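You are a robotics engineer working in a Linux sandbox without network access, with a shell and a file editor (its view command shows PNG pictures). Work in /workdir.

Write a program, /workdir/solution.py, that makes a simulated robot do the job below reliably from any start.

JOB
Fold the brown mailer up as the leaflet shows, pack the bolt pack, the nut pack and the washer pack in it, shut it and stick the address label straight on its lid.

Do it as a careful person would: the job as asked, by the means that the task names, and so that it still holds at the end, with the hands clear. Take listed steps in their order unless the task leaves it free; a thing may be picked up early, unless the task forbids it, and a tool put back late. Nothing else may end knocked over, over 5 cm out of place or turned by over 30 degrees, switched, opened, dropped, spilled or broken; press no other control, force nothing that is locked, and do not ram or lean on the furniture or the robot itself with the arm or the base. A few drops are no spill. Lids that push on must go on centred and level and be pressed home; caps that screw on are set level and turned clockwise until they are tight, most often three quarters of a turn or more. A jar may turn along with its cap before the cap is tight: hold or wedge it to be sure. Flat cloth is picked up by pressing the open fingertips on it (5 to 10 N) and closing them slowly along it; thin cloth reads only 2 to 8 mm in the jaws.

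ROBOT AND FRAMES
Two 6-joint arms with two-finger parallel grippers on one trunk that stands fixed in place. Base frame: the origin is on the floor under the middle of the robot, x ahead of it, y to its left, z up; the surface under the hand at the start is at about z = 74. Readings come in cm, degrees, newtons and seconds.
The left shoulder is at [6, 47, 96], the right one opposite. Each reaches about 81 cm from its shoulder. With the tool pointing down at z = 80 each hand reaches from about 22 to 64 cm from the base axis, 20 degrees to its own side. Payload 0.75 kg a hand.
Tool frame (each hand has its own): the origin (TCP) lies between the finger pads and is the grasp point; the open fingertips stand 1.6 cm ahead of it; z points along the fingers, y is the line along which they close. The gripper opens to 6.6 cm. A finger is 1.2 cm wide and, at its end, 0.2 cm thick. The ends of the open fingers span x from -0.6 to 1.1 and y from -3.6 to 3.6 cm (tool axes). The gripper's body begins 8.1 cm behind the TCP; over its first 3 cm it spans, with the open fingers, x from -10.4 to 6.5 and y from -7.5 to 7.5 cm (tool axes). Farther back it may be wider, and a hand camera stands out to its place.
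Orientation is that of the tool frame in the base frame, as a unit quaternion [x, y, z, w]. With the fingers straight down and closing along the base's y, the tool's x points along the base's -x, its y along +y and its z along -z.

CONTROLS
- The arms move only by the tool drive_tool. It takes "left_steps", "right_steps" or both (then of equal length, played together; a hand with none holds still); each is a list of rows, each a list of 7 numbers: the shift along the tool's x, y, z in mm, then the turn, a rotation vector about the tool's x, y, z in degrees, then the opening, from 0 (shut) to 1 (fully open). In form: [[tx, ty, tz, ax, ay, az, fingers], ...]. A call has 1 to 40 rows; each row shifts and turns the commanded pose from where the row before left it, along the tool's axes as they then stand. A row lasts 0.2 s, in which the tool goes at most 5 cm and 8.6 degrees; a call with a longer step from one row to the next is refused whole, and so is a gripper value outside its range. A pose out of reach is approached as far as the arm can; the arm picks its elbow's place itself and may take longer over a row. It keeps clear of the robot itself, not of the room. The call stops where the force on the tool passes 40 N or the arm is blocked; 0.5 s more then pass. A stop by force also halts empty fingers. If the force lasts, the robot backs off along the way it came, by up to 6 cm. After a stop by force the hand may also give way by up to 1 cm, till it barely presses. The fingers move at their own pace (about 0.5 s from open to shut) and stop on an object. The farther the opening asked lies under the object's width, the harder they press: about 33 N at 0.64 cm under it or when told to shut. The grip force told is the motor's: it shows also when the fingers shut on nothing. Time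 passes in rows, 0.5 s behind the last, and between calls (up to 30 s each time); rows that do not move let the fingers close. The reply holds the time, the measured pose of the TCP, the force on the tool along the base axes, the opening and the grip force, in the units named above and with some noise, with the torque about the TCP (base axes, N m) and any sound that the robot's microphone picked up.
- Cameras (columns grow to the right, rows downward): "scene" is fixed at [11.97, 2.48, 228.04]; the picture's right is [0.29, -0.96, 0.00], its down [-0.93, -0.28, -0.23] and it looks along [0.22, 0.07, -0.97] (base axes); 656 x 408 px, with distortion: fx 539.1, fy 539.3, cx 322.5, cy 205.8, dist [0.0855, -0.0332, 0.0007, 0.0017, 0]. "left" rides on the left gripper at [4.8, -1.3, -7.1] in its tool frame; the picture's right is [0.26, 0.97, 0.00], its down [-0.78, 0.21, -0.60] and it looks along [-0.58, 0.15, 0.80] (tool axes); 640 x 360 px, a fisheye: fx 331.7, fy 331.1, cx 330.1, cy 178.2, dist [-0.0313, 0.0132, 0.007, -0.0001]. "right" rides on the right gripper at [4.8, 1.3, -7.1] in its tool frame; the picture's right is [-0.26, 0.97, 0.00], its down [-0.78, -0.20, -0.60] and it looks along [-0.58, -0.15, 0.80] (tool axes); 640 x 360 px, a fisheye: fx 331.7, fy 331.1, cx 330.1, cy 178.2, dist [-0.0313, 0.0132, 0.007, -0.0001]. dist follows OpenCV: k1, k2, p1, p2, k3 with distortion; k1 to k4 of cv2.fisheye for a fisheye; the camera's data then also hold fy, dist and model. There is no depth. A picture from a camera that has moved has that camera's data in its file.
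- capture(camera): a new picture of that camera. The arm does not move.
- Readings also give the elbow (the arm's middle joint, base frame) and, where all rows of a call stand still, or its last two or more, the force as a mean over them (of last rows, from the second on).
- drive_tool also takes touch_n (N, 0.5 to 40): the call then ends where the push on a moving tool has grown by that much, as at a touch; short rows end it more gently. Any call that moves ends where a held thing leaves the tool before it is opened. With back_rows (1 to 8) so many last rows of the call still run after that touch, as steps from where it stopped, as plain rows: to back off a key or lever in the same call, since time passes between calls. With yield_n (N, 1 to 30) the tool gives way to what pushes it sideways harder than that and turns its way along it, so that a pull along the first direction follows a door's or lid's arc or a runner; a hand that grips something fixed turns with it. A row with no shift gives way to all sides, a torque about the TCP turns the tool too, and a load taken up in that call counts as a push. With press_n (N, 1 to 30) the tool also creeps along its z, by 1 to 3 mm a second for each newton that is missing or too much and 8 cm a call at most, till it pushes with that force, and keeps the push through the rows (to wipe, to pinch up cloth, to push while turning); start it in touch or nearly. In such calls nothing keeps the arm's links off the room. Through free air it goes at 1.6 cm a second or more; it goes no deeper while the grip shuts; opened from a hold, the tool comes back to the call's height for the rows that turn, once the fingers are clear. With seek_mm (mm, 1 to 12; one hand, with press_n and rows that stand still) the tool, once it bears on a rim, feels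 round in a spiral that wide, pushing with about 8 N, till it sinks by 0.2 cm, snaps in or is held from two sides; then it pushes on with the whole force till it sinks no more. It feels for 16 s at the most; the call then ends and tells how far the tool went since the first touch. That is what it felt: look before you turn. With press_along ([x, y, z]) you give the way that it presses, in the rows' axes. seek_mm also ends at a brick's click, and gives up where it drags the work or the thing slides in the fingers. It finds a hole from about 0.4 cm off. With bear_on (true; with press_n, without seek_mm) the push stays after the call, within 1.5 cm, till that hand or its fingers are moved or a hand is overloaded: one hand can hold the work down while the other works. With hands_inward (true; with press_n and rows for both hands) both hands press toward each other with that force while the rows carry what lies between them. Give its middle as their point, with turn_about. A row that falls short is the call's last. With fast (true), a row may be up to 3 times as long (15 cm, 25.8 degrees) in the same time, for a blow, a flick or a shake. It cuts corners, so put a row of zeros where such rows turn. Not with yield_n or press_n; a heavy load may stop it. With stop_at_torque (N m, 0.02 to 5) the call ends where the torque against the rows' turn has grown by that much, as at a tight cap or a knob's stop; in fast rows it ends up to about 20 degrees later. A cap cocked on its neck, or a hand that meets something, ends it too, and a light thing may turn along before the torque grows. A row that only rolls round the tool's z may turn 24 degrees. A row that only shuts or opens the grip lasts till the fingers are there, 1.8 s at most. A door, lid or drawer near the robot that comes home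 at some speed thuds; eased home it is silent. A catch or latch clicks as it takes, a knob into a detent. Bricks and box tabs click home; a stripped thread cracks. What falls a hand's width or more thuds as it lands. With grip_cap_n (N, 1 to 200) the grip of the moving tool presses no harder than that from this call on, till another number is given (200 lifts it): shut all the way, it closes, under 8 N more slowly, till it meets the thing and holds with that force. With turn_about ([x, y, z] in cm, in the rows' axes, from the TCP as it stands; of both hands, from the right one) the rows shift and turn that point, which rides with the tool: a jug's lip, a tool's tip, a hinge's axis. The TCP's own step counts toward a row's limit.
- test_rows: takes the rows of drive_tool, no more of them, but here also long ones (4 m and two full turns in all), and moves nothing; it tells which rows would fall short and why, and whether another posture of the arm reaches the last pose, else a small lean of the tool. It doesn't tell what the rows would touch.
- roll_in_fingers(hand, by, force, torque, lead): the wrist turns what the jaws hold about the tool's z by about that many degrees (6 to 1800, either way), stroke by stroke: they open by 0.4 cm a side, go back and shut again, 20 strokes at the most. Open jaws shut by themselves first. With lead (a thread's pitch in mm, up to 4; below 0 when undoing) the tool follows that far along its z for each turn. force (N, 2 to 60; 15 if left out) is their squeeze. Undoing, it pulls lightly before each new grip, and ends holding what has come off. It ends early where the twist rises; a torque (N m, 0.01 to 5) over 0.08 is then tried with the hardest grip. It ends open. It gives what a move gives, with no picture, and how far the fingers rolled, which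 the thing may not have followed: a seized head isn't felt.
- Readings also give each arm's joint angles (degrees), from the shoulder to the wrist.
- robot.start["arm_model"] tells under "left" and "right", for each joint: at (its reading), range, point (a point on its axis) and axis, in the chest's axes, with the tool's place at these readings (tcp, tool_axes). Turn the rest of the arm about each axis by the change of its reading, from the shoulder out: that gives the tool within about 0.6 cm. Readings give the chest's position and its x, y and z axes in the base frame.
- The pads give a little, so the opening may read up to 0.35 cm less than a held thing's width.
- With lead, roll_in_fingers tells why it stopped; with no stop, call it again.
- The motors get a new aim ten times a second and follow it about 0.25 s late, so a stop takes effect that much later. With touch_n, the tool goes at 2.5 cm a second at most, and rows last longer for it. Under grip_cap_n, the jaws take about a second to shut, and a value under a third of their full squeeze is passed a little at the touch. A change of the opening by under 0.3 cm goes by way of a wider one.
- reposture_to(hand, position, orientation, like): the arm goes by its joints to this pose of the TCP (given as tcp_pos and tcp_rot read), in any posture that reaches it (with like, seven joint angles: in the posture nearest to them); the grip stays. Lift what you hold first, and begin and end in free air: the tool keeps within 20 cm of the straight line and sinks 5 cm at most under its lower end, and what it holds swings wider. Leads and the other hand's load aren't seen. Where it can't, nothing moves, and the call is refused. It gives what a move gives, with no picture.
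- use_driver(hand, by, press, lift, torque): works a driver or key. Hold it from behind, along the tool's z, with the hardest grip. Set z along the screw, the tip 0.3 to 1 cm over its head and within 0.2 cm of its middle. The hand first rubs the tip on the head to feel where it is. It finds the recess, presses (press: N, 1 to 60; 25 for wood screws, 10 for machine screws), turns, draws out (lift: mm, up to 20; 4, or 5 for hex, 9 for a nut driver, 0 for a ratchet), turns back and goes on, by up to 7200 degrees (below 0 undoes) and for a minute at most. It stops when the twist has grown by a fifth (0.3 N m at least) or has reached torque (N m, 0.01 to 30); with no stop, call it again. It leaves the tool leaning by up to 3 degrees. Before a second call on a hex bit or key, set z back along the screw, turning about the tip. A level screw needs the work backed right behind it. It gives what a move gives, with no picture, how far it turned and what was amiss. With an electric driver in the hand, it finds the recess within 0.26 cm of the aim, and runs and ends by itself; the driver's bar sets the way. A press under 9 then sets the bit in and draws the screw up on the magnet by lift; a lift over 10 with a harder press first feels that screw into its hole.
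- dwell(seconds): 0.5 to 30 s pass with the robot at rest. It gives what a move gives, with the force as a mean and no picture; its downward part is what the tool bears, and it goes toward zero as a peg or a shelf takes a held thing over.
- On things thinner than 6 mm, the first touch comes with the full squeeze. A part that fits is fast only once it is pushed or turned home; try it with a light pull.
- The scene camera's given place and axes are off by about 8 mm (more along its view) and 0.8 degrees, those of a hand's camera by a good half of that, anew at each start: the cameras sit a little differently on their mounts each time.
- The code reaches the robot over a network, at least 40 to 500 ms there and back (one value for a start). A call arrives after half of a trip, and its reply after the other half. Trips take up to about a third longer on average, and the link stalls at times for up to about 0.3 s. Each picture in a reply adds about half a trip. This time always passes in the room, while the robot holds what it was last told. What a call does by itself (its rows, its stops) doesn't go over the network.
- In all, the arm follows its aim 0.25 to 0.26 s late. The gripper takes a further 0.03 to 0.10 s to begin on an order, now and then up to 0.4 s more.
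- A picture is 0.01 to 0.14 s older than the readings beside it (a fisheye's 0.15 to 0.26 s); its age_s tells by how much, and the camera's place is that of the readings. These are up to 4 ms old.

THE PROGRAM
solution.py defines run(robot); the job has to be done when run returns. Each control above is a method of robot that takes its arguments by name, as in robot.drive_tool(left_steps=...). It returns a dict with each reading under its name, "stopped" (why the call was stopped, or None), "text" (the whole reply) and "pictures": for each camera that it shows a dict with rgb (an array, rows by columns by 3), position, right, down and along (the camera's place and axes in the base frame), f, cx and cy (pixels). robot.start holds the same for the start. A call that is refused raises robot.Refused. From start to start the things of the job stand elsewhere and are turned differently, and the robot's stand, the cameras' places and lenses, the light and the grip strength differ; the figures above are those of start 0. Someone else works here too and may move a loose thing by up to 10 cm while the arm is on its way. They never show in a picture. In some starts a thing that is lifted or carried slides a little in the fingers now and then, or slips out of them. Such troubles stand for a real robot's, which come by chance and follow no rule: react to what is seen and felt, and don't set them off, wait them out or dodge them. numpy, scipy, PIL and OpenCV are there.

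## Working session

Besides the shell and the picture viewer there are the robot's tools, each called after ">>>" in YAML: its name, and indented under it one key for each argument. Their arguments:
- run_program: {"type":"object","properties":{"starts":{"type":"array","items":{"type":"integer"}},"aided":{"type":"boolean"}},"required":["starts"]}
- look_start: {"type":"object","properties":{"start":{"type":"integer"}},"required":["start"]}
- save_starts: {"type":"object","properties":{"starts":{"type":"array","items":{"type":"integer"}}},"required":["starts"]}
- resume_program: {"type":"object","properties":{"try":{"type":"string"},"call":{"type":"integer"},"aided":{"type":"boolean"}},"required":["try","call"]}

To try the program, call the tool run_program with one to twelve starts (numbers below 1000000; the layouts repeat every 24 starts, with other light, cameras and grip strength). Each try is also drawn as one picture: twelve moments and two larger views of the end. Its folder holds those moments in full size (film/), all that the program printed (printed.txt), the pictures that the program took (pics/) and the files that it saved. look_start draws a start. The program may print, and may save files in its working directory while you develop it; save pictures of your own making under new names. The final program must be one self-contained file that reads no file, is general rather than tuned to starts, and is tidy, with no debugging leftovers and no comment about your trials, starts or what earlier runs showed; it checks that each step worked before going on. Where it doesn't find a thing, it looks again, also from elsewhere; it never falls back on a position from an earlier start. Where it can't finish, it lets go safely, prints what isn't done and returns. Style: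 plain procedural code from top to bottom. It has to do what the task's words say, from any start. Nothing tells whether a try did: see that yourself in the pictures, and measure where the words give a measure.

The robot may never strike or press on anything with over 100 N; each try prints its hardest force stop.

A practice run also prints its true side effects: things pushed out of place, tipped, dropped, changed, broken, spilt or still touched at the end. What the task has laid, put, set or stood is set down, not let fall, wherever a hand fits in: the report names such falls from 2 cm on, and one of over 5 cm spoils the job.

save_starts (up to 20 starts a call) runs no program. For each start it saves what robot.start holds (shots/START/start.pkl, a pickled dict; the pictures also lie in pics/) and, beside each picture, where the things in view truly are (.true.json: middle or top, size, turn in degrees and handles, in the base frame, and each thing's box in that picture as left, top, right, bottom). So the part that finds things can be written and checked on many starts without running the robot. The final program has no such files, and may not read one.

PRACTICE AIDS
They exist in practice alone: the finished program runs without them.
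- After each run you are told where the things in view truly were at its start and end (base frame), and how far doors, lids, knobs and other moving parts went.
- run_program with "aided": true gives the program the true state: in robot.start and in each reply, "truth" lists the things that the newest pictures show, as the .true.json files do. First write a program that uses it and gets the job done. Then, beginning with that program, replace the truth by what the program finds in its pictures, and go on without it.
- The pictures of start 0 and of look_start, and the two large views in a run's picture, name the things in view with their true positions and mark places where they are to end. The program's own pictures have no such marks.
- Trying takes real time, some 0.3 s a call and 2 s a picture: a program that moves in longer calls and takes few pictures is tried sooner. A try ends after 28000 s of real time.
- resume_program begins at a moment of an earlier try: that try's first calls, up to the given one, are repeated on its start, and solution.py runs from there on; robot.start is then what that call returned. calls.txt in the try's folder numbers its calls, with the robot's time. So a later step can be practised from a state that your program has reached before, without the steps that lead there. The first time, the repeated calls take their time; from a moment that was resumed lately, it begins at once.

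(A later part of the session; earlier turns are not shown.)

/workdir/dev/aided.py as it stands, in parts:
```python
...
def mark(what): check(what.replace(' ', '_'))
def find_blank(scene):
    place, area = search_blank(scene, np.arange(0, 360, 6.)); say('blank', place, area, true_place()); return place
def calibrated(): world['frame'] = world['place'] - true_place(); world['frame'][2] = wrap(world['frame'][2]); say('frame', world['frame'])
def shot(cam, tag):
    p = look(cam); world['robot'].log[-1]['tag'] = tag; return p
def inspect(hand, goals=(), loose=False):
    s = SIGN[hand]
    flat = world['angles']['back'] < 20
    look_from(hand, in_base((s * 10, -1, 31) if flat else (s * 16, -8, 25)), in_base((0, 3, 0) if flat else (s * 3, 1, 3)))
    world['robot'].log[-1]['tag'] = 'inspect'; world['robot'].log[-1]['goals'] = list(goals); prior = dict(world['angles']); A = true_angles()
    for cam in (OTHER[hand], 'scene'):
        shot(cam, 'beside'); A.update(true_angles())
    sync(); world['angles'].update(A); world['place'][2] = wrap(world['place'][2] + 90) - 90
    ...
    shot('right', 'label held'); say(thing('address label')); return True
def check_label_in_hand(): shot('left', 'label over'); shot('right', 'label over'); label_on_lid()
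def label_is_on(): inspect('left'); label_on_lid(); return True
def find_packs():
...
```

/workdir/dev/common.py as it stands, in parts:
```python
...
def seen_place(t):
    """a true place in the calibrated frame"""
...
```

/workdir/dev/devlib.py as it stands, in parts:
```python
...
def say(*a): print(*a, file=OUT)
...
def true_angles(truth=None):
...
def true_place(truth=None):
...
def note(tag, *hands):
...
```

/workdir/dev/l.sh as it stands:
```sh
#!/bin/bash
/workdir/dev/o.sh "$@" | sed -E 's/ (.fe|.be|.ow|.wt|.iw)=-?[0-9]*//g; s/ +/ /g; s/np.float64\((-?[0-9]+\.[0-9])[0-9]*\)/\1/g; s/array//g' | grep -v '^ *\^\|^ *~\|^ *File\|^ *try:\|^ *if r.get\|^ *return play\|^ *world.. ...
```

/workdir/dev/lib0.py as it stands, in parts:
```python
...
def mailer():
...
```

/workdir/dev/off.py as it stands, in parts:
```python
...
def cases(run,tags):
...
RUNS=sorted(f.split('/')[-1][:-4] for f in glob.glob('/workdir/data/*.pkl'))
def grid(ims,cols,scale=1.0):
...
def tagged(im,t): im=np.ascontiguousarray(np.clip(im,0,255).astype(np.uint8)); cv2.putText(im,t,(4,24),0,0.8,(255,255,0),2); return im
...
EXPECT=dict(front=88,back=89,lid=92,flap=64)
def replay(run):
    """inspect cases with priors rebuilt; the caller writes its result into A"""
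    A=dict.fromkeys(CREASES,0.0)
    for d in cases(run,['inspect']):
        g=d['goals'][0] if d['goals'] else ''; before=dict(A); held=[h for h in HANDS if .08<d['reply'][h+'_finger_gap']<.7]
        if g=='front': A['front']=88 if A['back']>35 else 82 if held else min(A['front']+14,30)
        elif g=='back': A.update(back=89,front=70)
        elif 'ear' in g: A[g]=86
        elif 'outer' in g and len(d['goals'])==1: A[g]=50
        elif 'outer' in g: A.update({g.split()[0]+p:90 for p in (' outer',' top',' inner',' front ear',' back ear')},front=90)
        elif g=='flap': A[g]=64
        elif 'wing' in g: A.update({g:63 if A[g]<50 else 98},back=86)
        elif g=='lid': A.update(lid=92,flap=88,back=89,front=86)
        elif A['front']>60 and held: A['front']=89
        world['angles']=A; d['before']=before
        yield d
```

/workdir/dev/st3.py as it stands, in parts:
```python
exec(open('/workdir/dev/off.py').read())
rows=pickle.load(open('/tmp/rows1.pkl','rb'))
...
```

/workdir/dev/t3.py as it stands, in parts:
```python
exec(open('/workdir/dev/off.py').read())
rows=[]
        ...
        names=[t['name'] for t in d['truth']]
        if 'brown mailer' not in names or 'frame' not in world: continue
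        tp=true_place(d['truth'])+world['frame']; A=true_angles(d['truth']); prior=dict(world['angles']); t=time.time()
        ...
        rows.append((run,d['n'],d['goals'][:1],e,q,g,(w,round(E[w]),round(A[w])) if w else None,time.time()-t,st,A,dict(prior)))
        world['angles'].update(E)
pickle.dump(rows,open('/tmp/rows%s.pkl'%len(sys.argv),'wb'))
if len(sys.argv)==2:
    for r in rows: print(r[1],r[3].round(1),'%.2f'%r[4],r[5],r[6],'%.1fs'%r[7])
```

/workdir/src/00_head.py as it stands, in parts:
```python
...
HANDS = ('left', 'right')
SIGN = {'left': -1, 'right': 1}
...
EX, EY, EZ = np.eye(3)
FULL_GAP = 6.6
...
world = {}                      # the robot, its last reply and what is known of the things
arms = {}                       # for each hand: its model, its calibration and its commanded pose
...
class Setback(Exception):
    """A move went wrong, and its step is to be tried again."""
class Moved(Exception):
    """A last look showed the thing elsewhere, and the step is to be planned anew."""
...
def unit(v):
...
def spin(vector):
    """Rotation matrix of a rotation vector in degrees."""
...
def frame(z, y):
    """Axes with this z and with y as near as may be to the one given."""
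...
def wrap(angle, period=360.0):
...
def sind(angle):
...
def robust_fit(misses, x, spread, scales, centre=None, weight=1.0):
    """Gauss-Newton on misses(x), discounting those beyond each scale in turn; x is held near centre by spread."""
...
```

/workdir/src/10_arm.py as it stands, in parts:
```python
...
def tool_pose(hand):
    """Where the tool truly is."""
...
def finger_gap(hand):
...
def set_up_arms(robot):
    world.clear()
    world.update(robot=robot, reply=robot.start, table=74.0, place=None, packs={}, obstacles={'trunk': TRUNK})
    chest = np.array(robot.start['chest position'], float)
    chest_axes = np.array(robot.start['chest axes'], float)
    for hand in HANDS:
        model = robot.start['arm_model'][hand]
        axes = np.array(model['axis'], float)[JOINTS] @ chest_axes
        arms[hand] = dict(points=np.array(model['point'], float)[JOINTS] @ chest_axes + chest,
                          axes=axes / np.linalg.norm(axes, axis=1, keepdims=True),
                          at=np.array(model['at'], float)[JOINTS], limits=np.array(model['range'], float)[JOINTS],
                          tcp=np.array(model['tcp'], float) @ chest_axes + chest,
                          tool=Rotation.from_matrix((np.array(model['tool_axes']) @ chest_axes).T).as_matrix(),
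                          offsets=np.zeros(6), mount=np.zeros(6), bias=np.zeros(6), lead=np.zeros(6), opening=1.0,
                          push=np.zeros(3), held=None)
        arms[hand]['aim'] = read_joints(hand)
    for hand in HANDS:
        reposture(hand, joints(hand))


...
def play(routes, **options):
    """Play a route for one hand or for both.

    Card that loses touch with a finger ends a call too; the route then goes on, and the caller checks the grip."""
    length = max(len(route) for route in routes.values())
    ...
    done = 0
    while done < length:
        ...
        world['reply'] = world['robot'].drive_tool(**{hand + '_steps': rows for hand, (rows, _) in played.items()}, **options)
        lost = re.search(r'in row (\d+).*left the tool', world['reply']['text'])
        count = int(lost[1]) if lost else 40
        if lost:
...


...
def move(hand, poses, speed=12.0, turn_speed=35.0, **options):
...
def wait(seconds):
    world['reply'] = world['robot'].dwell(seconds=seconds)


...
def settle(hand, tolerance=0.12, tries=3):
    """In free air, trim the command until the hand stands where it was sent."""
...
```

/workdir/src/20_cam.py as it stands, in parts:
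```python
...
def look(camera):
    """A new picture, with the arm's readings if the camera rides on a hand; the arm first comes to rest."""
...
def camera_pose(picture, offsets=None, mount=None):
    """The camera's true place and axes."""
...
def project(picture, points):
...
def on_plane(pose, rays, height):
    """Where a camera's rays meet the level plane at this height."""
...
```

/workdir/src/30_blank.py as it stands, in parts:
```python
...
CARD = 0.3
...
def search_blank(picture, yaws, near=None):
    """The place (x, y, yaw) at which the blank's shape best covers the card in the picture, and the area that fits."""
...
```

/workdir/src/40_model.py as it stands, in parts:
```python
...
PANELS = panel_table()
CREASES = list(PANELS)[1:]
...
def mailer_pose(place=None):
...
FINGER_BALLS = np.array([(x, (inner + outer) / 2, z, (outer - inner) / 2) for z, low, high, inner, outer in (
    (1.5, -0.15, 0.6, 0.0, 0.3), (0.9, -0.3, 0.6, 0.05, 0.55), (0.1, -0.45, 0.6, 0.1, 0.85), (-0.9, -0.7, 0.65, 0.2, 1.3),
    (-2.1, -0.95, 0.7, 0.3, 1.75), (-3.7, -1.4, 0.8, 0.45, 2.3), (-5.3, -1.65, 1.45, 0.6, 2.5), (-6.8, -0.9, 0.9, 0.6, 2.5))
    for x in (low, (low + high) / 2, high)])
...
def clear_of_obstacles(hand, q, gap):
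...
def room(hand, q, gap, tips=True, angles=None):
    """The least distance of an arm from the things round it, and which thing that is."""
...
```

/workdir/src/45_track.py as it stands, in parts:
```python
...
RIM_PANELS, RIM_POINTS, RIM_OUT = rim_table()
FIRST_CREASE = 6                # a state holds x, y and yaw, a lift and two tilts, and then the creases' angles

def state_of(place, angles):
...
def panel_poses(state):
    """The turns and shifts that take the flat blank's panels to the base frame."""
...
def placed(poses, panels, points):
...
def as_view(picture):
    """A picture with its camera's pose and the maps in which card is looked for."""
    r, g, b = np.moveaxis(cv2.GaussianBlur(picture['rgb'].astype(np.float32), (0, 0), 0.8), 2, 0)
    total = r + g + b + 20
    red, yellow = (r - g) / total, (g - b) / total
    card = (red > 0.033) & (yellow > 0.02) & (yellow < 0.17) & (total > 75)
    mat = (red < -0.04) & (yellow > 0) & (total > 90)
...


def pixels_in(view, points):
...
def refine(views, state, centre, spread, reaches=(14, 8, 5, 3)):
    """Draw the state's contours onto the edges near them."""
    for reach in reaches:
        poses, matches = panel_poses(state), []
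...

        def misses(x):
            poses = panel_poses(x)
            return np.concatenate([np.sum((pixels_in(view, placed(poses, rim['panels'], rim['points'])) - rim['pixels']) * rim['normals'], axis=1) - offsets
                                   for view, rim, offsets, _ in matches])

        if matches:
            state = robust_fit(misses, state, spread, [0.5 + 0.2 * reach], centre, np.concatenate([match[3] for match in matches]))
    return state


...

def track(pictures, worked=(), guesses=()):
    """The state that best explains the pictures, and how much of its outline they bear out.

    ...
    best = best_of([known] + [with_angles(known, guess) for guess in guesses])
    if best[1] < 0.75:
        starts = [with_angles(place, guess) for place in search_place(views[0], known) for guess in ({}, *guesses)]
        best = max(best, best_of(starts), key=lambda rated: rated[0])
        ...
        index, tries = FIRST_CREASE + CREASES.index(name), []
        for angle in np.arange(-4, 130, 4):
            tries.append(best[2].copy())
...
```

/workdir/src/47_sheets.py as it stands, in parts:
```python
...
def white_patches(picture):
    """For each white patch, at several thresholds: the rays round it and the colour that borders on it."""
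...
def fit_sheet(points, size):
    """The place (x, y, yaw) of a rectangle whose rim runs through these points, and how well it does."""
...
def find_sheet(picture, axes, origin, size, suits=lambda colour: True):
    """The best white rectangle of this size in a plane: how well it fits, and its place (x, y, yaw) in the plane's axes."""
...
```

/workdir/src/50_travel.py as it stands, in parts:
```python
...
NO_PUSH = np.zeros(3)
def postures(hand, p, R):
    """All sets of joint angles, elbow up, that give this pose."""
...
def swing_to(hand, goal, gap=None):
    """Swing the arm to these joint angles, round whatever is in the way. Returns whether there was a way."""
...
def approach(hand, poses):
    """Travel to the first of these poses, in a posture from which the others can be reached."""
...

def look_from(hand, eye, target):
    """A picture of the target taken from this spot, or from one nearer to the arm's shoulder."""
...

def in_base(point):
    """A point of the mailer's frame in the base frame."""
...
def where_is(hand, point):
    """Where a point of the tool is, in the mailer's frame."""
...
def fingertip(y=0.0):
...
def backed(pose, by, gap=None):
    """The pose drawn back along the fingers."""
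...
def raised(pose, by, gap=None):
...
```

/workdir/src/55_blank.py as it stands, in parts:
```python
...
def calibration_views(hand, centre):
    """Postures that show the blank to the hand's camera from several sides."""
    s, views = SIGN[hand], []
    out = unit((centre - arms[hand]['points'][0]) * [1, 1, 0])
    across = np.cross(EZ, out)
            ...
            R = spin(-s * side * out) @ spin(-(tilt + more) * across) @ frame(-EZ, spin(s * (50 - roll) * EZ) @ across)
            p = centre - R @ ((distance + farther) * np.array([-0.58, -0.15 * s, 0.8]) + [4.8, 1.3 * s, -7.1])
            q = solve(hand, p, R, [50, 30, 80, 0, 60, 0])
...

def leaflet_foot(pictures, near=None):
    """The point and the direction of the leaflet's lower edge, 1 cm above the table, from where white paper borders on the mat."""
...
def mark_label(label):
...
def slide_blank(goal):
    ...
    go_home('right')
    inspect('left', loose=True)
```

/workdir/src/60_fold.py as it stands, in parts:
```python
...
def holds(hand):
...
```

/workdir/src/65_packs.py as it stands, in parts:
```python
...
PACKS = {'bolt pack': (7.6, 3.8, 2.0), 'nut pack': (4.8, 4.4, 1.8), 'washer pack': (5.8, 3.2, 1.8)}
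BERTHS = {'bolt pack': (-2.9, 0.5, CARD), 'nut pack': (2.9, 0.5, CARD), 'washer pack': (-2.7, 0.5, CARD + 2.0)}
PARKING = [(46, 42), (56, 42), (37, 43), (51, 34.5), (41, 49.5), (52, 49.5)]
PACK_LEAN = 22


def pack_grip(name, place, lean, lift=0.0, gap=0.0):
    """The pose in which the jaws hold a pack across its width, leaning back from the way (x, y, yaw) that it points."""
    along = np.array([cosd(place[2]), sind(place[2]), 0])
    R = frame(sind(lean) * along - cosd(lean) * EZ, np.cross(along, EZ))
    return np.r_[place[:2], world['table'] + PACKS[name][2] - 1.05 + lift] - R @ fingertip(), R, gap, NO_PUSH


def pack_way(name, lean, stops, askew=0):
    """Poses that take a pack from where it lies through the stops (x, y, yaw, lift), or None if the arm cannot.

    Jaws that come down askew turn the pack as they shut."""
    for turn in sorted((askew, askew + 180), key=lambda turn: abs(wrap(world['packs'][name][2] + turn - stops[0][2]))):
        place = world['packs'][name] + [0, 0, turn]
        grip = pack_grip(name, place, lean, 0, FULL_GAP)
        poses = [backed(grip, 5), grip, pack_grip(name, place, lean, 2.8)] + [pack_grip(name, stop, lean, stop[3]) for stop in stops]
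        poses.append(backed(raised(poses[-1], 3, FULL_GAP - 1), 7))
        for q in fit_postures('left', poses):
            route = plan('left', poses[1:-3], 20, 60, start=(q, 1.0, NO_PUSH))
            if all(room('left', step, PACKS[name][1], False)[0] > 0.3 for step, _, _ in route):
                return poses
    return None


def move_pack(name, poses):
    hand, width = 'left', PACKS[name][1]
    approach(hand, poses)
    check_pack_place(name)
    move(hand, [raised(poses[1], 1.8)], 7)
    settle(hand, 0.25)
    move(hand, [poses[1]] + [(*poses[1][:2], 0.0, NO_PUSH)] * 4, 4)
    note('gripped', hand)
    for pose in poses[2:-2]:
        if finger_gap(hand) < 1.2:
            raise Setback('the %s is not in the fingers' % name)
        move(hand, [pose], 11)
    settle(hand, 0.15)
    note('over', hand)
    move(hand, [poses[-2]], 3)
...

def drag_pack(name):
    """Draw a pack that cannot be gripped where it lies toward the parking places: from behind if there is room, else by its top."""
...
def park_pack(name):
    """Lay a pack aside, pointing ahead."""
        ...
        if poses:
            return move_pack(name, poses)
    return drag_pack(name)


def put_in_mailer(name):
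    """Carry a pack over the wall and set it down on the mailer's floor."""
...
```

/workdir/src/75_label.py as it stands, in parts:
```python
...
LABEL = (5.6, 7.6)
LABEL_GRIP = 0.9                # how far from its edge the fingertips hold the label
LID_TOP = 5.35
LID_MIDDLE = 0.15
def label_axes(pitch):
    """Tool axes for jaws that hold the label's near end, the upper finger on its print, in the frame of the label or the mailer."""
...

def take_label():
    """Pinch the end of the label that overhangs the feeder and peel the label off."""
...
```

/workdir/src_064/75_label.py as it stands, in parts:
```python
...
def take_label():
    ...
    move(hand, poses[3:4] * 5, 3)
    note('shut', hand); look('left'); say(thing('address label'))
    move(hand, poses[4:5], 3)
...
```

```bash
cd /workdir && python3 - <<'E'
s=open('src/45_track.py').read()
s=s.replace('''            return np.concatenate([np.sum((pixels_in(view, placed(poses, rim['panels'], rim['points'])) - rim['pixels']) * rim['normals'], axis=1) - offsets
                                   for view, rim, offsets, _ in matches])

        if matches:
            state = robust_fit(misses, state, spread, [0.5 + 0.2 * reach], centre, np.concatenate([match[3] for match in matches]))
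''','''            edges = [np.sum((pixels_in(view, placed(poses, rim['panels'], rim['points'])) - rim['pixels']) * rim['normals'], axis=1) - offsets
                     for view, rim, offsets, _ in matches]
            return np.concatenate(edges + [[4 * ((tip - poses[1][wall]) @ poses[0][wall][:, 2] - CARD / 2) for wall, tip in grips]])

        if matches:
            weights = np.concatenate([match[3] for match in matches] + [np.full(len(grips), GW)])
            state = robust_fit(misses, state, spread, [0.5 + 0.2 * reach], centre, weights)
''')
s=s.replace('''    """Draw the state's contours onto the edges near them."""
''','''    """Draw the state's contours onto the edges near them, and a wall that is held into the fingers."""
    grips = [(list(PANELS).index(arms[hand]['wall']), tool_pose(hand)[0] + tool_pose(hand)[1] @ fingertip()) for hand in HANDS if holds(hand)]
''')
s=s.replace("FIRST_CREASE = 6 ","GW = 4.0\nFIRST_CREASE = 6 ")
s=s.replace('''        for angle in np.arange(-4, 130, 4):''','''        for angle in np.arange(-4, 93 if name == 'lid' else 130, 4):''')
s=s.replace("cv2.GaussianBlur(picture['rgb'].astype(np.float32), (0, 0), 0.8)","cv2.GaussianBlur(picture['rgb'], (0, 0), 0.8)")
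s=s.replace("card = (red > 0.033)","card = (red > 0.028)")
open('src/45_track.py','w').write(s)
s=open('dev/off.py').read()
s=s[:s.index('def replay')]+'''def replay(run,tags=['inspect']):
    """inspect cases with priors rebuilt; the caller writes its result into A"""
    A=dict.fromkeys(CREASES,0.0)
    for d in cases(run,tags):
        g=d['goals'][0] if d['goals'] else ''; before=dict(A); held=[h for h in HANDS if .08<d['reply'][h+'_finger_gap']<.7]
        if g=='front': A['front']=88 if A['back']>35 else 82 if held else min(A['front']+14,30)
        elif g=='back': A.update(back=89,front=70)
        elif 'ear' in g: A[g]=88
        elif 'outer' in g and len(d['goals'])==1: A[g]=48
        elif 'outer' in g: A.update({g.split()[0]+p:90 for p in (' outer',' top',' inner',' front ear',' back ear')},front=90)
        elif g=='flap': A.update(flap=63,back=86)
        elif 'wing' in g: A.update({g:62 if A[g]<50 else 96},back=86)
        elif g=='lid': A.update(lid=92,flap=88,back=90,front=86)
        elif A['front']>60 and held: A['front']=89
        world['angles']=A; d['before']=before
        for h in HANDS: arms[h].update(held=world['place'] if h in held else None,wall='front' if where_is(h,fingertip())[1]<0 else 'back')
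        yield d
'''
open('dev/off.py','w').write(s)
s=open('dev/t3.py').read()
s=s.replace("        world['angles'].update(E)\n","""        world['angles'].update(E)
        for h in HANDS:
            if E[h+' top']>65 and E[h+' outer']>70: world['angles'].update({h+p:90 for p in (' outer',' top',' inner',' front ear',' back ear')})
""").replace("rows=[]","rows=[]; GW=float(os.environ.get('GW',GW))")
open('dev/t3.py','w').write(s)
E
(GW=0.01 python3 dev/t3.py $(ls data | sed 's/.pkl//') &  python3 dev/t3.py; wait); python3 dev/st3.py | grep -v "'lid': (92"; cp /tmp/rows1.pkl /tmp/keep.pkl; cp /tmp/rows14.pkl /tmp/rows1.pkl; python3 dev/st3.py | head -15 | cut -c1-100 | grep 'flap\|^-\|right front\|back  '; cp /tmp/keep.pkl /tmp/rows1.pkl
```

```text
-                n 60 mean [-0.    0.03  0.04] sd [0.12 0.14 0.38] max [0.4 0.4 1.1] q 0.58 0.93 t0.4
front            n 50 mean [-0.03 -0.01  0.06] sd [0.11 0.11 0.43] max [0.4 0.3 1.9] q 0.65 0.94 t1.0
back             n 15 mean [ 0.07 -0.17  0.51] sd [0.15 0.18 0.8 ] max [0.3 0.5 1.9] q 0.65 0.83 t1.0
right back ear   n 12 mean [ 0.02 -0.08  0.37] sd [0.1  0.1  0.39] max [0.3 0.4 1.2] q 0.82 0.86 t0.4
right front ear  n 12 mean [-0.06 -0.09  0.32] sd [0.1  0.1  0.35] max [0.2 0.3 1. ] q 0.79 0.83 t0.5
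right outer      n 12 mean [-0.   -0.04  0.21] sd [0.11 0.11 0.43] max [0.3 0.2 1.1] q 0.77 0.87 t0.5
right outer+     n 14 mean [-0.03 -0.01  0.12] sd [0.1  0.13 0.43] max [0.2 0.4 0.9] q 0.77 0.85 t1.6
left back ear    n 12 mean [-0.05  0.07  0.06] sd [0.1  0.14 0.24] max [0.2 0.3 0.7] q 0.80 0.92 t0.4
left front ear   n 12 mean [-0.03  0.11 -0.36] sd [0.08 0.1  0.29] max [0.2 0.3 0.7] q 0.87 0.95 t0.5
left outer       n 12 mean [-0.1   0.01  0.38] sd [0.09 0.12 0.39] max [0.2 0.3 1.1] q 0.91 0.95 t0.4
left outer+      n 16 mean [-0.07 -0.1   0.11] sd [0.07 0.1  0.32] max [0.2 0.3 0.8] q 0.81 0.92 t1.5
flap             n 10 mean [-0.04  0.07  0.05] sd [0.11 0.1  0.31] max [0.3 0.2 0.7] q 0.89 0.93 t0.4
left wing        n 20 mean [-0.05  0.03  0.1 ] sd [0.14 0.1  0.42] max [0.3 0.2 0.9] q 0.90 0.96 t0.4
right wing       n 20 mean [-0.01 -0.03  0.13] sd [0.12 0.15 0.68] max [0.2 0.5 1.7] q 0.70 0.93 t0.9
lid              n 17 mean [-0.01  0.01 -0.01] sd [0.15 0.1  0.32] max [0.3 0.2 0.6] q 0.70 0.99 t0.9
069_start0 193 [ 0.3 -0.5  1.9] 0.65 {'back': (89, -1, 0)} ('front', 71, 82)
069_start0 199 [ 0.3 -0.5  1.9] 0.69 {'back': (89, -1, 0)} ('front', 71, 82)
069_start1 135 [-0.1 -0.   0.6] 0.96 {'front': (14, 16, 24)} ('front', 16, 24)
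069_start1 544 [0.  0.1 0.3] 0.65 {} ('lid', 49, 92)
069_start2 352 [ 0.2 -0.3  0. ] 0.93 {'left outer': (90, 80, 90), 'left top': (90, 97, 80), 'left inner': (90, 91, 99)} ('left top', 97, 80)
069_start9 197 [ 0.1 -0.2  0.9] 0.80 {'front': (29, 16, 33)} ('front', 16, 33)
069_start9 214 [-0.4  0.1 -1.9] 0.65 {'front': (82, 85, 82)} ('front', 85, 82)
069_start9 348 [-0.1  0.4 -1.1] 0.58 {} ('left front ear', 0, -10)
-                n 60 mean [0.08 0.02 0.26] sd [0.22 0.13 0.5 ] max [1.  0.4 2.1] q 0.67 0.93 t0.5
back             n 15 mean [-0.01 -0.11  0.28] sd [0.14 0.12 0.63] max [0.3 0.3 1.5] q 0.75 0.85 t0.
right front ear  n 12 mean [-0.2  -0.15  0.98] sd [0.14 0.11 0.65] max [0.4 0.4 1.8] q 0.76 0.83 t0.
flap             n 10 mean [-0.    0.06  0.36] sd [0.12 0.1  0.23] max [0.3 0.2 0.8] q 0.89 0.93 t0.
```

```bash
cd /workdir && python3 - <<'E'
import pickle
rows=pickle.load(open('/tmp/rows1.pkl','rb'))
print([(r[0][9:],[v[1] for v in r[5].values()]) for r in rows if len(r[5])==3])
s=open('src/45_track.py').read()
s=s.replace("GW = 4.0\n","").replace("np.full(len(grips), GW)","np.full(len(grips), 4.0)")
open('src/45_track.py','w').write(s)
s=open('dev/t3.py').read().replace("; GW=float(os.environ.get('GW',GW))","")
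open('dev/t3.py','w').write(s)

s=open('src/50_travel.py').read()
a=s.index('def look_from'); b=s.index('def in_base')
s=s[:a]+'''def share_in_sight(hand, local):
    """The share of these points, given in the tool's frame, that the hand's camera shows past the open fingers."""
    eye, axes = camera_on_tool(hand)
    rays = (local - eye) @ axes
    rays /= np.linalg.norm(rays, axis=1, keepdims=True)
    finger = FINGER_BALLS + [0, FULL_GAP / 2, 0, 0]
    balls = np.vstack([finger, finger * [1, -1, 1, 1]])
    past = np.linalg.norm(np.cross(rays[:, None], (balls[:, :3] - eye) @ axes), axis=2) > balls[:, 3] + 0.25
    return np.mean(past.all(axis=1) & (np.abs(rays[:, 1]) < 0.46) & (rays[:, 2] > 0.62))


def camera_on_tool(hand):
    s = SIGN[hand]
    return np.array([4.8, 1.3 * s, -7.1]), frame([-0.58, -0.15 * s, 0.8], [-0.78, -0.2 * s, -0.6])


def look_from(hand, eye, points):
    """A picture of the points taken from this spot, or from one nearer to the arm's shoulder."""
    shoulder, target, (lens, mount) = arms[hand]['points'][0], points.mean(axis=0), camera_on_tool(hand)
    for nearer in (0, 6, 12):
        spot, choices = eye + nearer * unit((shoulder - eye) * [1, 1, 0]) + 0.4 * nearer * EZ, []
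        for roll, dip in product(range(0, 360, 40), (0, 9)):
            R = frame(target - spot, EX + 0.1 * EY) @ spin(roll * EZ) @ spin(-dip * EX) @ mount.T
            hidden = 1 - share_in_sight(hand, (points - spot) @ R + lens)
            choices += [(np.abs(q - arms[hand]['aim']) @ [1, 1, 1, 0.7, 0.7, 0.5] + 0.3 * abs(q[3]) + 500 * hidden, q)
                        for q in postures(hand, spot - R @ lens, R)]
        for _, q in sorted(choices, key=lambda choice: choice[0]):
            if room(hand, q, FULL_GAP)[0] > 2.0 and clear_of_obstacles(hand, q, FULL_GAP) and swing_to(hand, q, FULL_GAP):
                return look(hand)
    raise Setback('the %s camera cannot get a view of %s' % (hand, np.round(target)))


def look_down(hand, spot, height, radius):
    """A picture of what lies round a spot, taken from this high above it and a little nearer to the robot."""
    ring = np.array([spin(turn * EZ) @ [k * radius, 0, 0] for turn in range(0, 360, 30) for k in (0.4, 1)])
    return look_from(hand, spot + height * (EZ - 0.15 * EX), spot + ring)


'''+s[b:]
s=s.rstrip('\n')+'\n'
open('src/50_travel.py','w').write(s)

s=open('src/55_blank.py').read()
s=s.replace("p = centre - R @ ((distance + farther) * np.array([-0.58, -0.15 * s, 0.8]) + [4.8, 1.3 * s, -7.1])","p = centre - R @ (lens + (distance + farther) * mount[:, 2])").replace("    s, views = SIGN[hand], []\n","    s, views, (lens, mount) = SIGN[hand], [], camera_on_tool(hand)\n")
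s=s.replace("    inspect('left', loose=True)","    inspect('left')")
s=s.replace('''def leaflet_foot(''','''def find_blank(scene):
    """The blank's rough place, from the scene picture or else from a hand's camera."""
    for hand in (None, *HANDS):
        picture = look_down(hand, np.array([38, 0, world['table']]), 42, 18) if hand else scene
        place, area = search_blank(picture, np.arange(0, 360, 6.0))
        say('blank', place, area)
        if area > 550:
            return place
    raise Setback('the blank was not found')


def leaflet_foot(''')
open('src/55_blank.py','w').write(s)

s=open('src/10_arm.py').read()
s=s.replace("push=np.zeros(3), held=None)","push=np.zeros(3), held=None, way_back=None)")
s=s.replace('''        lost = re.search(''','''        world['clicks'] += 'click' in world['reply']['text']
        lost = re.search(''')
s=s.replace("place=None, packs={},","place=None, packs={}, clicks=0,")
s=s.replace('''    world['reply'] = world['robot'].dwell(seconds=seconds)
''','''    world['reply'] = world['robot'].dwell(seconds=seconds)
''')
open('src/10_arm.py','w').write(s)
E
cat > src/52_inspect.py <<'E'


# ---------------------------------------------------------------- keeping track of the mailer

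def expect(**angles):
    world['angles'].update(angles)


def strayed(place, other):
    """How far the mailer's walls lie from where they would at the other place."""
    return np.hypot(*(place - other)[:2]) + 0.15 * abs(wrap(place[2] - other[2]))


def mailer_points(worked=()):
    """Points on the mailer's rims in the base frame, more of them on the panels that were worked on."""
    points = placed(panel_poses(state_of(world['place'], world['angles'])), RIM_PANELS, RIM_POINTS)
    return np.vstack([points[::6], points[np.isin(RIM_PANELS, [list(PANELS).index(name) for name in worked])][::2]])


def note_state(state):
    """Take a state on record. A side that is rolled in is locked square."""
    angles = dict(zip(CREASES, state[FIRST_CREASE:]))
    for side in world['locked']:
        angles.update({side + part: 90.0 for part in (' outer', ' top', ' inner', ' front ear', ' back ear')})
    angles['lid'] = min(angles['lid'], 92.0)
    world.update(place=np.r_[state[:2], wrap(state[2] + 90) - 90], angles=angles, seen=dict(angles))


def within(goals, angles):
    return all(low <= angles[name] <= high for name, (low, high) in goals.items())


def inspect(hand, goals=()):
    """Look at the mailer and note its place and its creases' angles; what comes as a surprise is looked at from elsewhere too.

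    The goals name the creases that were worked on, and the angles between which they should now lie."""
    s, angles, goals, place = SIGN[hand], world['angles'], dict(goals), world['place']
    eyes = [(10, -1, 31), (17, 6, 29), (8, 0, 43)] if angles['back'] < 20 else [(16, -8, 25), (9, -6, 31), (20, -3, 34)]
    edgewise = [(23, -2, 12)] if 'lid' in goals else [(22, -8, 16)] if 'front' in goals and angles['front'] < 45 else []
    guesses = [{name: world['seen'][name] for name in goals}] if goals else []
    guesses += [{hand + ' outer': 50, hand + ' top': 55, hand + ' inner': inner} for inner in (0, 55) if hand + ' top' in goals]
    pictures, best = [], (0.55, None)
    for count, (X, Y, Z) in enumerate(edgewise + eyes):
        pictures.append(look_from(hand, in_base((s * X, Y, Z)), mailer_points(goals)))
        tag('inspect', goals)
        if count < len(edgewise):
            continue
        state, quality = track(pictures[::-1][:2 + len(edgewise)], goals, guesses)
        compare('inspect', state, quality, goals)
        if quality > best[0] - 0.1 * (best[1] is not None):
            best, world['place'] = (quality, state), state[:3]
        plain = strayed(state[:3], place) < 2.0 and within(goals, dict(zip(CREASES, state[FIRST_CREASE:])))
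        if quality > 0.72 and (plain or count > len(edgewise)):
            break
    if best[1] is None:
        raise Setback('the mailer was not found')
    note_state(best[1])


def line_up(hand, poses):
    """Travel to the first pose; unless a hand holds the mailer, make sure that it was not moved meanwhile."""
    approach(hand, poses)
    if any(map(holds, HANDS)):
        return
    place = world['place']
    state, quality = track([look(hand)], search=False)
    tag('line')
    compare('line', state, quality)
    if quality < 0.55 or strayed(state[:3], place) > 0.8:
        inspect(hand)
        if strayed(world['place'], place) > 0.5:
            raise Moved()
        world['place'] = place
        approach(hand, poses)


def post_watcher(hand, eye):
    """Bring a hand's camera to where it can watch the mailer while the other hand works."""
    look_from(hand, in_base(eye), mailer_points())


def watch_mailer(hand):
    """Note the mailer's place as the watching hand sees it, and return the picture."""
    picture = look(hand)
    state, quality = track([picture])
    tag('watch')
    compare('watch', state, quality)
    if quality < 0.5:
        raise Setback('the mailer is out of sight')
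    world['place'] = np.r_[state[:2], wrap(state[2] + 90) - 90]
    return picture
E
python3 - <<'E'
s=open('/workdir/src/45_track.py').read()
s=s.replace("def track(pictures, worked=(), guesses=()):","def track(pictures, worked=(), guesses=(), search=True):").replace("    if best[1] < 0.75:\n","    if search and best[1] < 0.75:\n")
open('/workdir/src/45_track.py','w').write(s)
E
cat > dev/t6.py <<'E'
exec(open('/workdir/dev/off.py').read())
R=[]
for run in RUNS:
    for d in replay(run,['inspect','line']):
        if 'brown mailer' not in [t['name'] for t in d['truth']] or 'frame' not in world: continue
        if d['tag']=='inspect': world['angles'].update(true_angles(d['truth'])); continue
        tp=true_place(d['truth'])+world['frame']; A=dict(world['angles']); world['angles'].update(true_angles(d['truth']))
        st,q=track([d['pic']],search=False); e=strayed(st[:3],tp); keep=world['place']; M=[]
        for k in range(4):
            world['place']=keep+np.r_[spin(np.random.rand()*360*EZ)[0,:2]*(1.2,2,4,8)[k],0]; s2,q2=track([d['pic']],search=False); M.append(q2<.55 or strayed(s2[:3],world['place'])>.8)
        R.append((q,e,*M))
        if q<.6 or e>.7 or not all(M): print(run,d['n'],d['pic']['camera'],'%.2f %.1f'%(q,e),M,round(A['front']),round(A['back']),round(A['lid']))
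print(len(R),np.mean(R,axis=0))
E
python3 dev/t6.py
```

```text
[('3', [80, 97, 91]), ('3', [90, 99, 90]), ('1', [80, 97, 91]), ('1', [90, 99, 89]), ('11', [79, 97, 91]), ('11', [91, 99, 90]), ('13', [80, 97, 91]), ('13', [47, 0, 0]), ('13', [42, 0, 1]), ('13', [42, 0, 2]), ('16', [90, 99, 89]), ('16', [91, 99, 89]), ('17', [80, 97, 91]), ('17', [90, 99, 89]), ('2', [89, 99, 90]), ('2', [80, 97, 91]), ('4', [80, 91, 90]), ('4', [90, 97, 91]), ('5', [51, 1, 1]), ('5', [80, 91, 96]), ('5', [90, 99, 89]), ('6', [80, 91, 96]), ('6', [90, 99, 89]), ('8', [80, 97, 91]), ('8', [90, 99, 89]), ('9', [50, 1, 1]), ('9', [80, 97, 91]), ('9', [46, 1, 2]), ('9', [45, 2, 3]), ('9', [45, 2, 4])]
068_start3 529 left 0.94 0.2 [np.True_, np.False_, np.True_, np.True_] 86 90 65
069_start11 143 right 0.93 0.7 [np.True_, np.True_, np.True_, np.True_] 39 0 0
069_start13 127 right 0.92 0.3 [np.False_, np.True_, np.True_, np.True_] 17 0 0
069_start16 147 right 0.95 0.8 [np.True_, np.True_, np.True_, np.True_] 32 0 0
069_start17 458 right 0.86 0.3 [np.False_, np.True_, np.True_, np.True_] 89 89 0
069_start17 508 left 0.88 0.2 [np.False_, np.True_, np.True_, np.True_] 89 84 0
069_start2 436 right 1.00 0.3 [np.True_, np.False_, np.True_, np.True_] 90 88 1
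069_start2 485 left 0.94 0.6 [np.False_, np.True_, np.True_, np.True_] 89 85 0
069_start4 122 right 0.89 0.7 [np.True_, np.True_, np.True_, np.True_] 0 0 0
069_start4 158 right 0.90 1.2 [np.True_, np.True_, np.True_, np.True_] 27 0 0
069_start4 565 right 0.95 1.0 [np.True_, np.True_, np.True_, np.True_] 86 90 52
069_start4 583 right 0.94 0.9 [np.False_, np.True_, np.True_, np.True_] 85 90 53
069_start4 602 right 1.00 1.0 [np.True_, np.True_, np.True_, np.True_] 84 90 55
069_start5 461 right 1.00 0.3 [np.False_, np.True_, np.True_, np.True_] 89 89 0
069_start6 190 right 0.93 0.5 [np.False_, np.True_, np.True_, np.True_] 35 0 0
069_start9 185 right 0.71 0.8 [np.True_, np.True_, np.True_, np.True_] 17 0 0
069_start9 204 right 0.83 1.2 [np.True_, np.True_, np.True_, np.True_] 33 0 0
91 [0.89 0.34 0.92 0.98 1.   1.  ]
```

```bash
cd /workdir && python3 - <<'E'
s=open('src/10_arm.py').read()
s=s.replace("        world['clicks'] += 'click' in world['reply']['text']\n","").replace("clicks=0,","locked=[],")
open('src/10_arm.py','w').write(s)

s=open('src/65_packs.py').read()
s=s.replace('''PACK_LEAN = 22

''','''PACK_LEAN = 22
STICKERS = {'bolt pack': (6.6, 2.4), 'nut pack': (4.1, 2.65), 'washer pack': (5.0, 2.0)}
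COLOURS = {'bolt pack': ((0.24, 0.45, 0.31), 0.07), 'nut pack': ((0.52, 0.32, 0.16), 0.13), 'washer pack': ((0.19, 0.3, 0.51), 0.15)}


def spot_pack(picture, name, lift=0.0):
    """The place (x, y, yaw) at which the picture shows a pack that is this high above the table, or None."""
    colour, leeway = COLOURS[name]
    quality, place = find_sheet(picture, np.eye(3), (world['table'] + lift + PACKS[name][2]) * EZ, STICKERS[name],
                                lambda seen: np.linalg.norm(seen / (seen.sum() + 1) - colour) < leeway)
    return place if quality > 0.5 else None


def find_packs(names):
    """Look for these packs: from where the left hand is, from above their last places, and then all over the table."""
    spots = [world['packs'][name][:2] for name in names if name in world['packs']] + [(45, 24), (33, 33), (57, 33), (33, 10), (57, 10), (45, -12)]
    missing = list(names)
    for spot in [None] + spots:
        try:
            picture = look_down('left', np.r_[spot, world['table']], 36, 15) if spot is not None else look('left')
        except Setback:
            continue
        tag('packs')
        found = {name: spot_pack(picture, name) for name in missing}
        world['packs'].update({name: place for name, place in found.items() if place is not None})
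        compare_packs(found)
        missing = [name for name, place in found.items() if place is None]
        if not missing:
            return
    raise Setback('the %s was not found' % missing[0])


def check_pack_place(name):
    """A last look from just above the pack."""
    last, place = world['packs'][name], spot_pack(look('left'), name)
    tag('pack close')
    compare_packs({name: place})
    if place is None:
        find_packs([name])
    else:
        world['packs'][name] = place
    miss = world['packs'][name] - last
    if np.hypot(*miss[:2]) > 0.4 or abs(wrap(miss[2], 180)) > 6:
        say('MOVED', name, last, world['packs'][name])
        raise Moved()
    return place is not None

''')
a=s.index('def move_pack'); b=s.index('def drag_pack')
s=s[:a]+'''def approach_pack(name, poses):
    approach('left', poses)
    if not check_pack_place(name):
        approach('left', poses)


def carry_pack(name, poses):
    for pose in poses:
        if finger_gap('left') < 1.2:
            raise Setback('the %s is not in the fingers' % name)
        move('left', [pose], 11)


def pick_pack(name, poses):
    """Grip a pack and take it through the poses, short of setting it down."""
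    hand = 'left'
    approach_pack(name, poses)
    move(hand, [raised(poses[1], 1.8)], 7)
    settle(hand, 0.25)
    move(hand, [poses[1]] + [(*poses[1][:2], 0.0, NO_PUSH)] * 4, 4)
    note('gripped', hand)
    arms[hand]['way_back'] = [raised(poses[1], 7, 0.0), raised(poses[1], 0, 0.0)]
    carry_pack(name, poses[2:-3])


def lay_pack(name, above, down):
    hand = 'left'
    carry_pack(name, [above])
    settle(hand, 0.15)
    note('over', hand)
    move(hand, [down], 3)
    note('down', hand)
    arms[hand]['way_back'] = None
    free = (*down[:2], PACKS[name][1] + 0.7, NO_PUSH)
    move(hand, [free] * 4 + [raised(free, 1.6), raised(free, 2.6, free[2] + 0.6), backed(raised(down, 3, FULL_GAP - 1), 7)], 7)


'''+s[b:]
s=s.replace('''    approach(hand, poses)
    check_pack_place(name)
    move(hand, poses[1:2], 8)''','''    approach_pack(name, poses)
    move(hand, poses[1:2], 8)''')
s=s.replace("            return move_pack(name, poses)\n    return drag_pack(name)","            pick_pack(name, poses)\n            return lay_pack(name, *poses[-3:-1])\n    return drag_pack(name)")
a=s.index('def put_in_mailer')
s=s[:a]+'''def over_mailer(spot, lift):
    """A stop (x, y, yaw, lift) for a pack over a spot of the mailer's frame."""
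    return (*in_base((*spot[:2], 0))[:2], world['place'][2] + 90, lift)


def put_in_mailer(name):
    """Carry a pack over the wall and set it down in its berth, while the right hand watches the mailer."""
    berth, beside = BERTHS[name], (-17, -0.5)
    stops = [(beside, 2.8), (beside, 6.8), (berth, 6.8), (berth, berth[2] + 2.3), (berth, berth[2])]
    poses = pack_way(name, PACK_LEAN, [over_mailer(*stop) for stop in stops])
    if not poses:
        return park_pack(name)
    pick_pack(name, poses)
    watch_mailer('right')
    picture = look('left')
    tag('pack held')
    say('   in hand', name, spot_pack(picture, name, 6.8), over_mailer(berth, 6.8))
    high, above, down = (pack_grip(name, over_mailer(*stop), PACK_LEAN, stop[1]) for stop in stops[2:])
    carry_pack(name, [high])
    lay_pack(name, above, down)


def is_packed(name):
    """Whether the pack is seen lying in the tray; if not, it is looked for on the table."""
    for eye in (None, (-6, -5, 24), (3, -6, 25)):
        picture = look_from('left', in_base(eye), mailer_points(['floor'])) if eye else look('left')
        tag('packed')
        for lift in dict.fromkeys((BERTHS[name][2], CARD)):
            place = spot_pack(picture, name, lift)
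            if place is not None:
                compare_packs({name: place})
                if np.all(np.abs((place[:2] - world['place'][:2]) @ mailer_pose()[0][:2, :2]) < [7.5, 4.5]):
                    return True
    find_packs([name])
    return False
'''
open('src/65_packs.py','w').write(s)
E
cat > dev/t7.py <<'E'
exec(open('/workdir/dev/off.py').read())
from collections import defaultdict
S=defaultdict(list); t0=time.time(); N=0
for run in RUNS:
    for d in cases(run,['packs','pack','pack close','packed']):
        T={t['name']:t for t in d['truth']}; N+=1
        vis={n for n in PACKS if n in T}
        for n in vis:
            tp=seen_place(T[n]); lift=T[n]['centre'][2]-PACKS[n][2]/2-74
            px=project(d['pic'],[*tp[:2],74+lift+2]); loc=(np.r_[tp[:2],76+lift]-camera_pose(d['pic'])[0]); dist=np.linalg.norm(loc)
            p=spot_pack(d['pic'],n,max(0,lift) if lift>.15 else 0)
            if d['tag']=='pack close' and np.linalg.norm(tp[:2]-tool_pose('left')[0][:2])>5.5: key='other close'
            else: key=d['tag']+(' far' if dist>48 else '')
            if not(20<px[0]<620 and 10<px[1]<350) and p is None and key!='pack close': continue
            e=np.full(3,np.nan) if p is None else np.r_[(p-tp)[:2],wrap(p[2]-tp[2],180)]; S[key,n].append(e)
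            if (p is None and key in('pack close','packed') and not (n[0]=='b' and 'washer pack' in T and T['washer pack']['centre'][2]>76.5)) or (p is not None and (np.hypot(*e[:2])>.9 or abs(e[2])>5)): print(run[4:],d['n'],key,n[0],e.round(1),px.round(),round(dist))
for k,v in sorted(S.items()): v=np.array(v); print(k,len(v),'miss',np.isnan(v[:,0]).sum(),np.nanmean(v,0),np.nanstd(v,0))
print((time.time()-t0)/N)
E
python3 dev/t7.py 2>&1 | cut -c1-120
```

```text
/workdir/dev/t7.py:17: RuntimeWarning: Mean of empty slice
  for k,v in sorted(S.items()): v=np.array(v); print(k,len(v),'miss',np.isnan(v[:,0]).sum(),np.nanmean(v,0),np.nanstd(v,
  var = nanvar(a, axis=axis, dtype=dtype, out=out, ddof=ddof,
start2 60 pack w [ 0.9 -0.3 -0.3] [316.  81.] 19
start2 371 other close w [ 0.9 -0.3 -0.2] [140.  83.] 16
start2 392 other close w [ 0.9 -0.3 -0.1] [207. 264.] 17
start2 392 pack close n [ 0.8 -0.4  0.6] [342.  80.] 14
start2 414 pack close w [ 0.9 -0.3 -0.2] [344.  77.] 14
('other close', 'bolt pack') 13 miss 5 [-0.08 -0.04  0.14] [0.21 0.26 0.26]
('other close', 'nut pack') 11 miss 4 [-0.16  0.01  0.11] [0.17 0.26 0.36]
('other close', 'washer pack') 17 miss 6 [-0.09 -0.03  0.05] [0.5  0.19 0.38]
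('pack', 'bolt pack') 56 miss 16 [-0.14 -0.06  0.2 ] [0.24 0.14 0.44]
('pack', 'nut pack') 41 miss 7 [-0.16 -0.01  0.11] [0.27 0.18 0.46]
('pack', 'washer pack') 33 miss 11 [-0.09  0.05 -0.01] [0.42 0.16 0.31]
('pack close', 'bolt pack') 23 miss 0 [-0.14 -0.07  0.02] [0.28 0.16 0.43]
('pack close', 'nut pack') 23 miss 0 [-0.13 -0.01  0.13] [0.3  0.16 0.42]
('pack close', 'washer pack') 25 miss 0 [-0.11 -0.03  0.09] [0.33 0.15 0.37]
('pack far', 'bolt pack') 1 miss 1 [nan nan nan] [nan nan nan]
('packed', 'bolt pack') 30 miss 10 [-0.11 -0.07  0.33] [0.13 0.12 0.38]
('packed', 'nut pack') 20 miss 0 [-0.07 -0.05  0.13] [0.1  0.13 0.44]
('packed', 'washer pack') 10 miss 0 [-0.1  -0.07  0.23] [0.13 0.14 0.27]
('packs', 'bolt pack') 14 miss 3 [-0.04  0.14  0.09] [0.16 0.16 0.44]
('packs', 'nut pack') 13 miss 3 [-0.02  0.17  0.02] [0.22 0.19 0.57]
('packs', 'washer pack') 14 miss 1 [-0.03  0.07  0.14] [0.28 0.21 0.55]
0.05579963897136932
```

```bash
cd /workdir && python3 - <<'E'
s=open('src/75_label.py').read()
a=s.index('def take_label')
s=s[:a]+'''def spot_label(picture):
    """Where the picture shows the label on its dark feeder, its free end toward the robot, or None."""
    height = world['table'] + FEEDER_TOP
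    quality, place = find_sheet(picture, np.eye(3), height * EZ, LABEL, lambda colour: colour.sum() < 330)
    return np.r_[place[:2], wrap(place[2] + 90, 180) - 90, height] if quality > 0.6 else None


def find_label():
    """Look down on the label from where it was last seen, else over the right part of the table."""
    last = [world['label'][:2]] if 'label' in world else []
    for spot in last + [(44, -36), (32, -38), (56, -38), (44, -52), (44, -20)]:
        try:
            label = spot_label(look_down('right', np.r_[spot, world['table'] + FEEDER_TOP], 25, 6))
        except Setback:
            continue
        tag('label')
        compare_label(label)
        if label is not None:
            return mark_label(label)
    raise Setback('the label was not found')


def label_in_fingers(picture):
    """How the picture shows the label shifted (across, ahead) and turned in the right hand's fingers, or None."""
    p, R = tool_pose('right')
    middle = p + R @ (fingertip() + (LABEL[1] / 2 - LABEL_GRIP) * EZ)
    quality, place = find_sheet(picture, R @ label_axes(0).T, middle, LABEL)
    return np.r_[place[:2], wrap(place[2], 180)] if quality > 0.5 and np.hypot(*place[:2]) < 3.5 else None


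'''+s[a:]
s=s.replace("LID_TOP = 5.35","FEEDER_TOP = 7.5\nLID_TOP = 5.35")
open('src/75_label.py','w').write(s)
E
cat > dev/t8.py <<'E'
exec(open('/workdir/dev/off.py').read())
for run in RUNS:
    out=[]
    for d in cases(run,['','label','label over','inspect']):
        T={t['name']:t for t in d['truth']}; l=T.get('address label'); cam=d['pic']['camera']
        if d['tag']=='' and cam=='scene' and not out: p=spot_label(d['pic']); out.append(('scene',None if p is None else (p[:3]-[*l['centre'][:2],l['yaw']]).round(1)))
        if d['tag']=='label': p=spot_label(d['pic']); out.append(('hand',None if p is None else (p[:3]-seen_place(l)).round(1)))
        if d['tag']=='label over' and cam=='left':
            p=label_in_fingers(d['pic']); out.append(('held',p)); P,R=tool_pose('right'); ax=R@label_axes(0).T; mid=P+R@(fingertip()+2.9*EZ)
            out.append([round(find_sheet(d['pic'],ax@spin(-k*EX),mid-ax@[0,0,2.9*sind(k)],LABEL)[0],2) for k in (-5,0,5,10)]); out.append(l['tilt'])
        if d['tag']=='inspect' and l and l['centre'][2]<80.5 and 'brown mailer' in T:
            q,p=find_sheet(d['pic'],mailer_pose()[0],in_base((0,0,LID_TOP)),LABEL); t=true_place(d['truth'])
            out.append(('lid',round(q,2),p,(spin(-t[2]*EZ)@(np.array(l['centre'])-[t[0],t[1],74]))[:2].round(1),round(wrap(l['yaw']-t[2],180),1)))
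    print(run[4:],*[str(o).replace('array','').replace('np.float64','') for o in out])
E
python3 dev/t8.py
```

```text
start3 ('scene', ([-0.3, -1. ,  0.6])) ('hand', None) ('hand', None) ('held', ([-0.13, -0.55,  4.61])) [(0.44), (0.57), (0.8), (0.06)] 34 ('lid', (0.87), ([  0.15,  -0.07, 178.69]), ([-0.4, -1.5]), (7.0))
start0 ('scene', None) ('hand', None)
start1 ('scene', None) ('hand', ([-0.1, -0.1,  0.3])) ('hand', ([-0.2, -0.1,  0.2]))
start11 ('scene', ([-1.9,  2.5, -0.2])) ('hand', None) ('hand', None) ('held', ([-0.  , -0.28,  4.99])) [(0.47), (0.68), (0.87), 0.0] 35 ('lid', (1.0), ([  0.35,   0.42, 177.9 ]), ([0.1, 0.3]), (0.1))
start13 ('scene', None) ('hand', None)
start16 ('scene', None) ('hand', None) ('hand', ([-0.1, -0. ,  0.1])) ('held', ([-0.12,  0.2 ,  4.49])) [(0.48), (0.68), (0.88), 0.0] 34 ('lid', (0.99), ([ -0.11,   0.39, 178.14]), ([0.1, 0.5]), (-0.9))
start17 ('scene', None) ('hand', None) ('hand', None) ('held', ([-0.74,  0.06,  4.1 ])) [(0.49), (0.7), (0.91), 0.0] 34
start2 ('scene', None) ('hand', None) ('hand', None)
start4 ('scene', ([ 0.9, -0.2,  0.2])) ('hand', None)
start5 ('scene', ([ 1.6, -0.9,  0.4])) ('hand', None) ('hand', ([ 0.2, -0.1,  0.3])) ('held', ([-0.2 , -0.04,  4.98])) [(0.47), (0.65), (0.87), 0.0] 34 ('lid', (1.0), ([ -0.11,   0.46, 178.39]), ([0.1, 0.5]), (-0.2))
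start6 ('scene', None) ('hand', None)
start8 ('scene', ([-1. , -0.9,  1.5])) ('hand', None) ('hand', None) ('held', ([-0.17, -0.26,  4.3 ])) [(0.47), (0.69), (0.85), 0.0] 34
start9 ('scene', None) ('hand', None) ('hand', None)
```

```bash
cd /workdir && cat > dev/t9.py <<'E'
exec(open('/workdir/dev/off.py').read())
ims=[]
for run in RUNS[1:9]:
    for d in cases(run,['label']):
        l=[t for t in d['truth'] if t['name']=='address label'][0]; tp=seen_place(l); pose=camera_pose(d['pic']); o=[]
        for rays,col in white_patches(d['pic']):
            P=on_plane(pose,rays,81.5)[:,:2]; m,s,a=cv2.minAreaRect(P.astype(np.float32))
            if np.hypot(*(m-tp[:2]))<2.5 and max(s)>3: o.append((np.round(s,1).tolist(),int(col.sum()),round(float(fit_sheet(P,LABEL)[0]),2)))
        print(run[4:],l['centre'][2],o); ims.append(tagged(d['pic']['rgb'],run)); break
grid(ims,4,.6)
E
python3 dev/t9.py
```

```text
start0 81.5 [([7.9, 10.0], 218, 0.0), ([7.8, 9.6], 224, 0.0)]
start1 81.5 [([11.2, 11.1], 198, 0.0), ([7.9, 10.0], 190, 0.0), ([7.7, 5.9], 196, 1.0)]
start11 81.5 [([10.0, 7.9], 278, 0.0), ([9.8, 7.7], 284, 0.0)]
start13 81.5 [([9.7, 7.8], 302, 0.0)]
start16 81.5 [([7.7, 9.9], 251, 0.0), ([7.6, 9.5], 258, 0.0)]
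start17 81.5 [([5.1, 9.4], 392, 0.0)]
start2 81.5 [([4.6, 10.2], 255, 0.0), ([4.4, 9.3], 267, 0.0)]
start4 81.5 [([7.8, 9.8], 213, 0.0), ([7.7, 7.8], 219, 0.0)]
```

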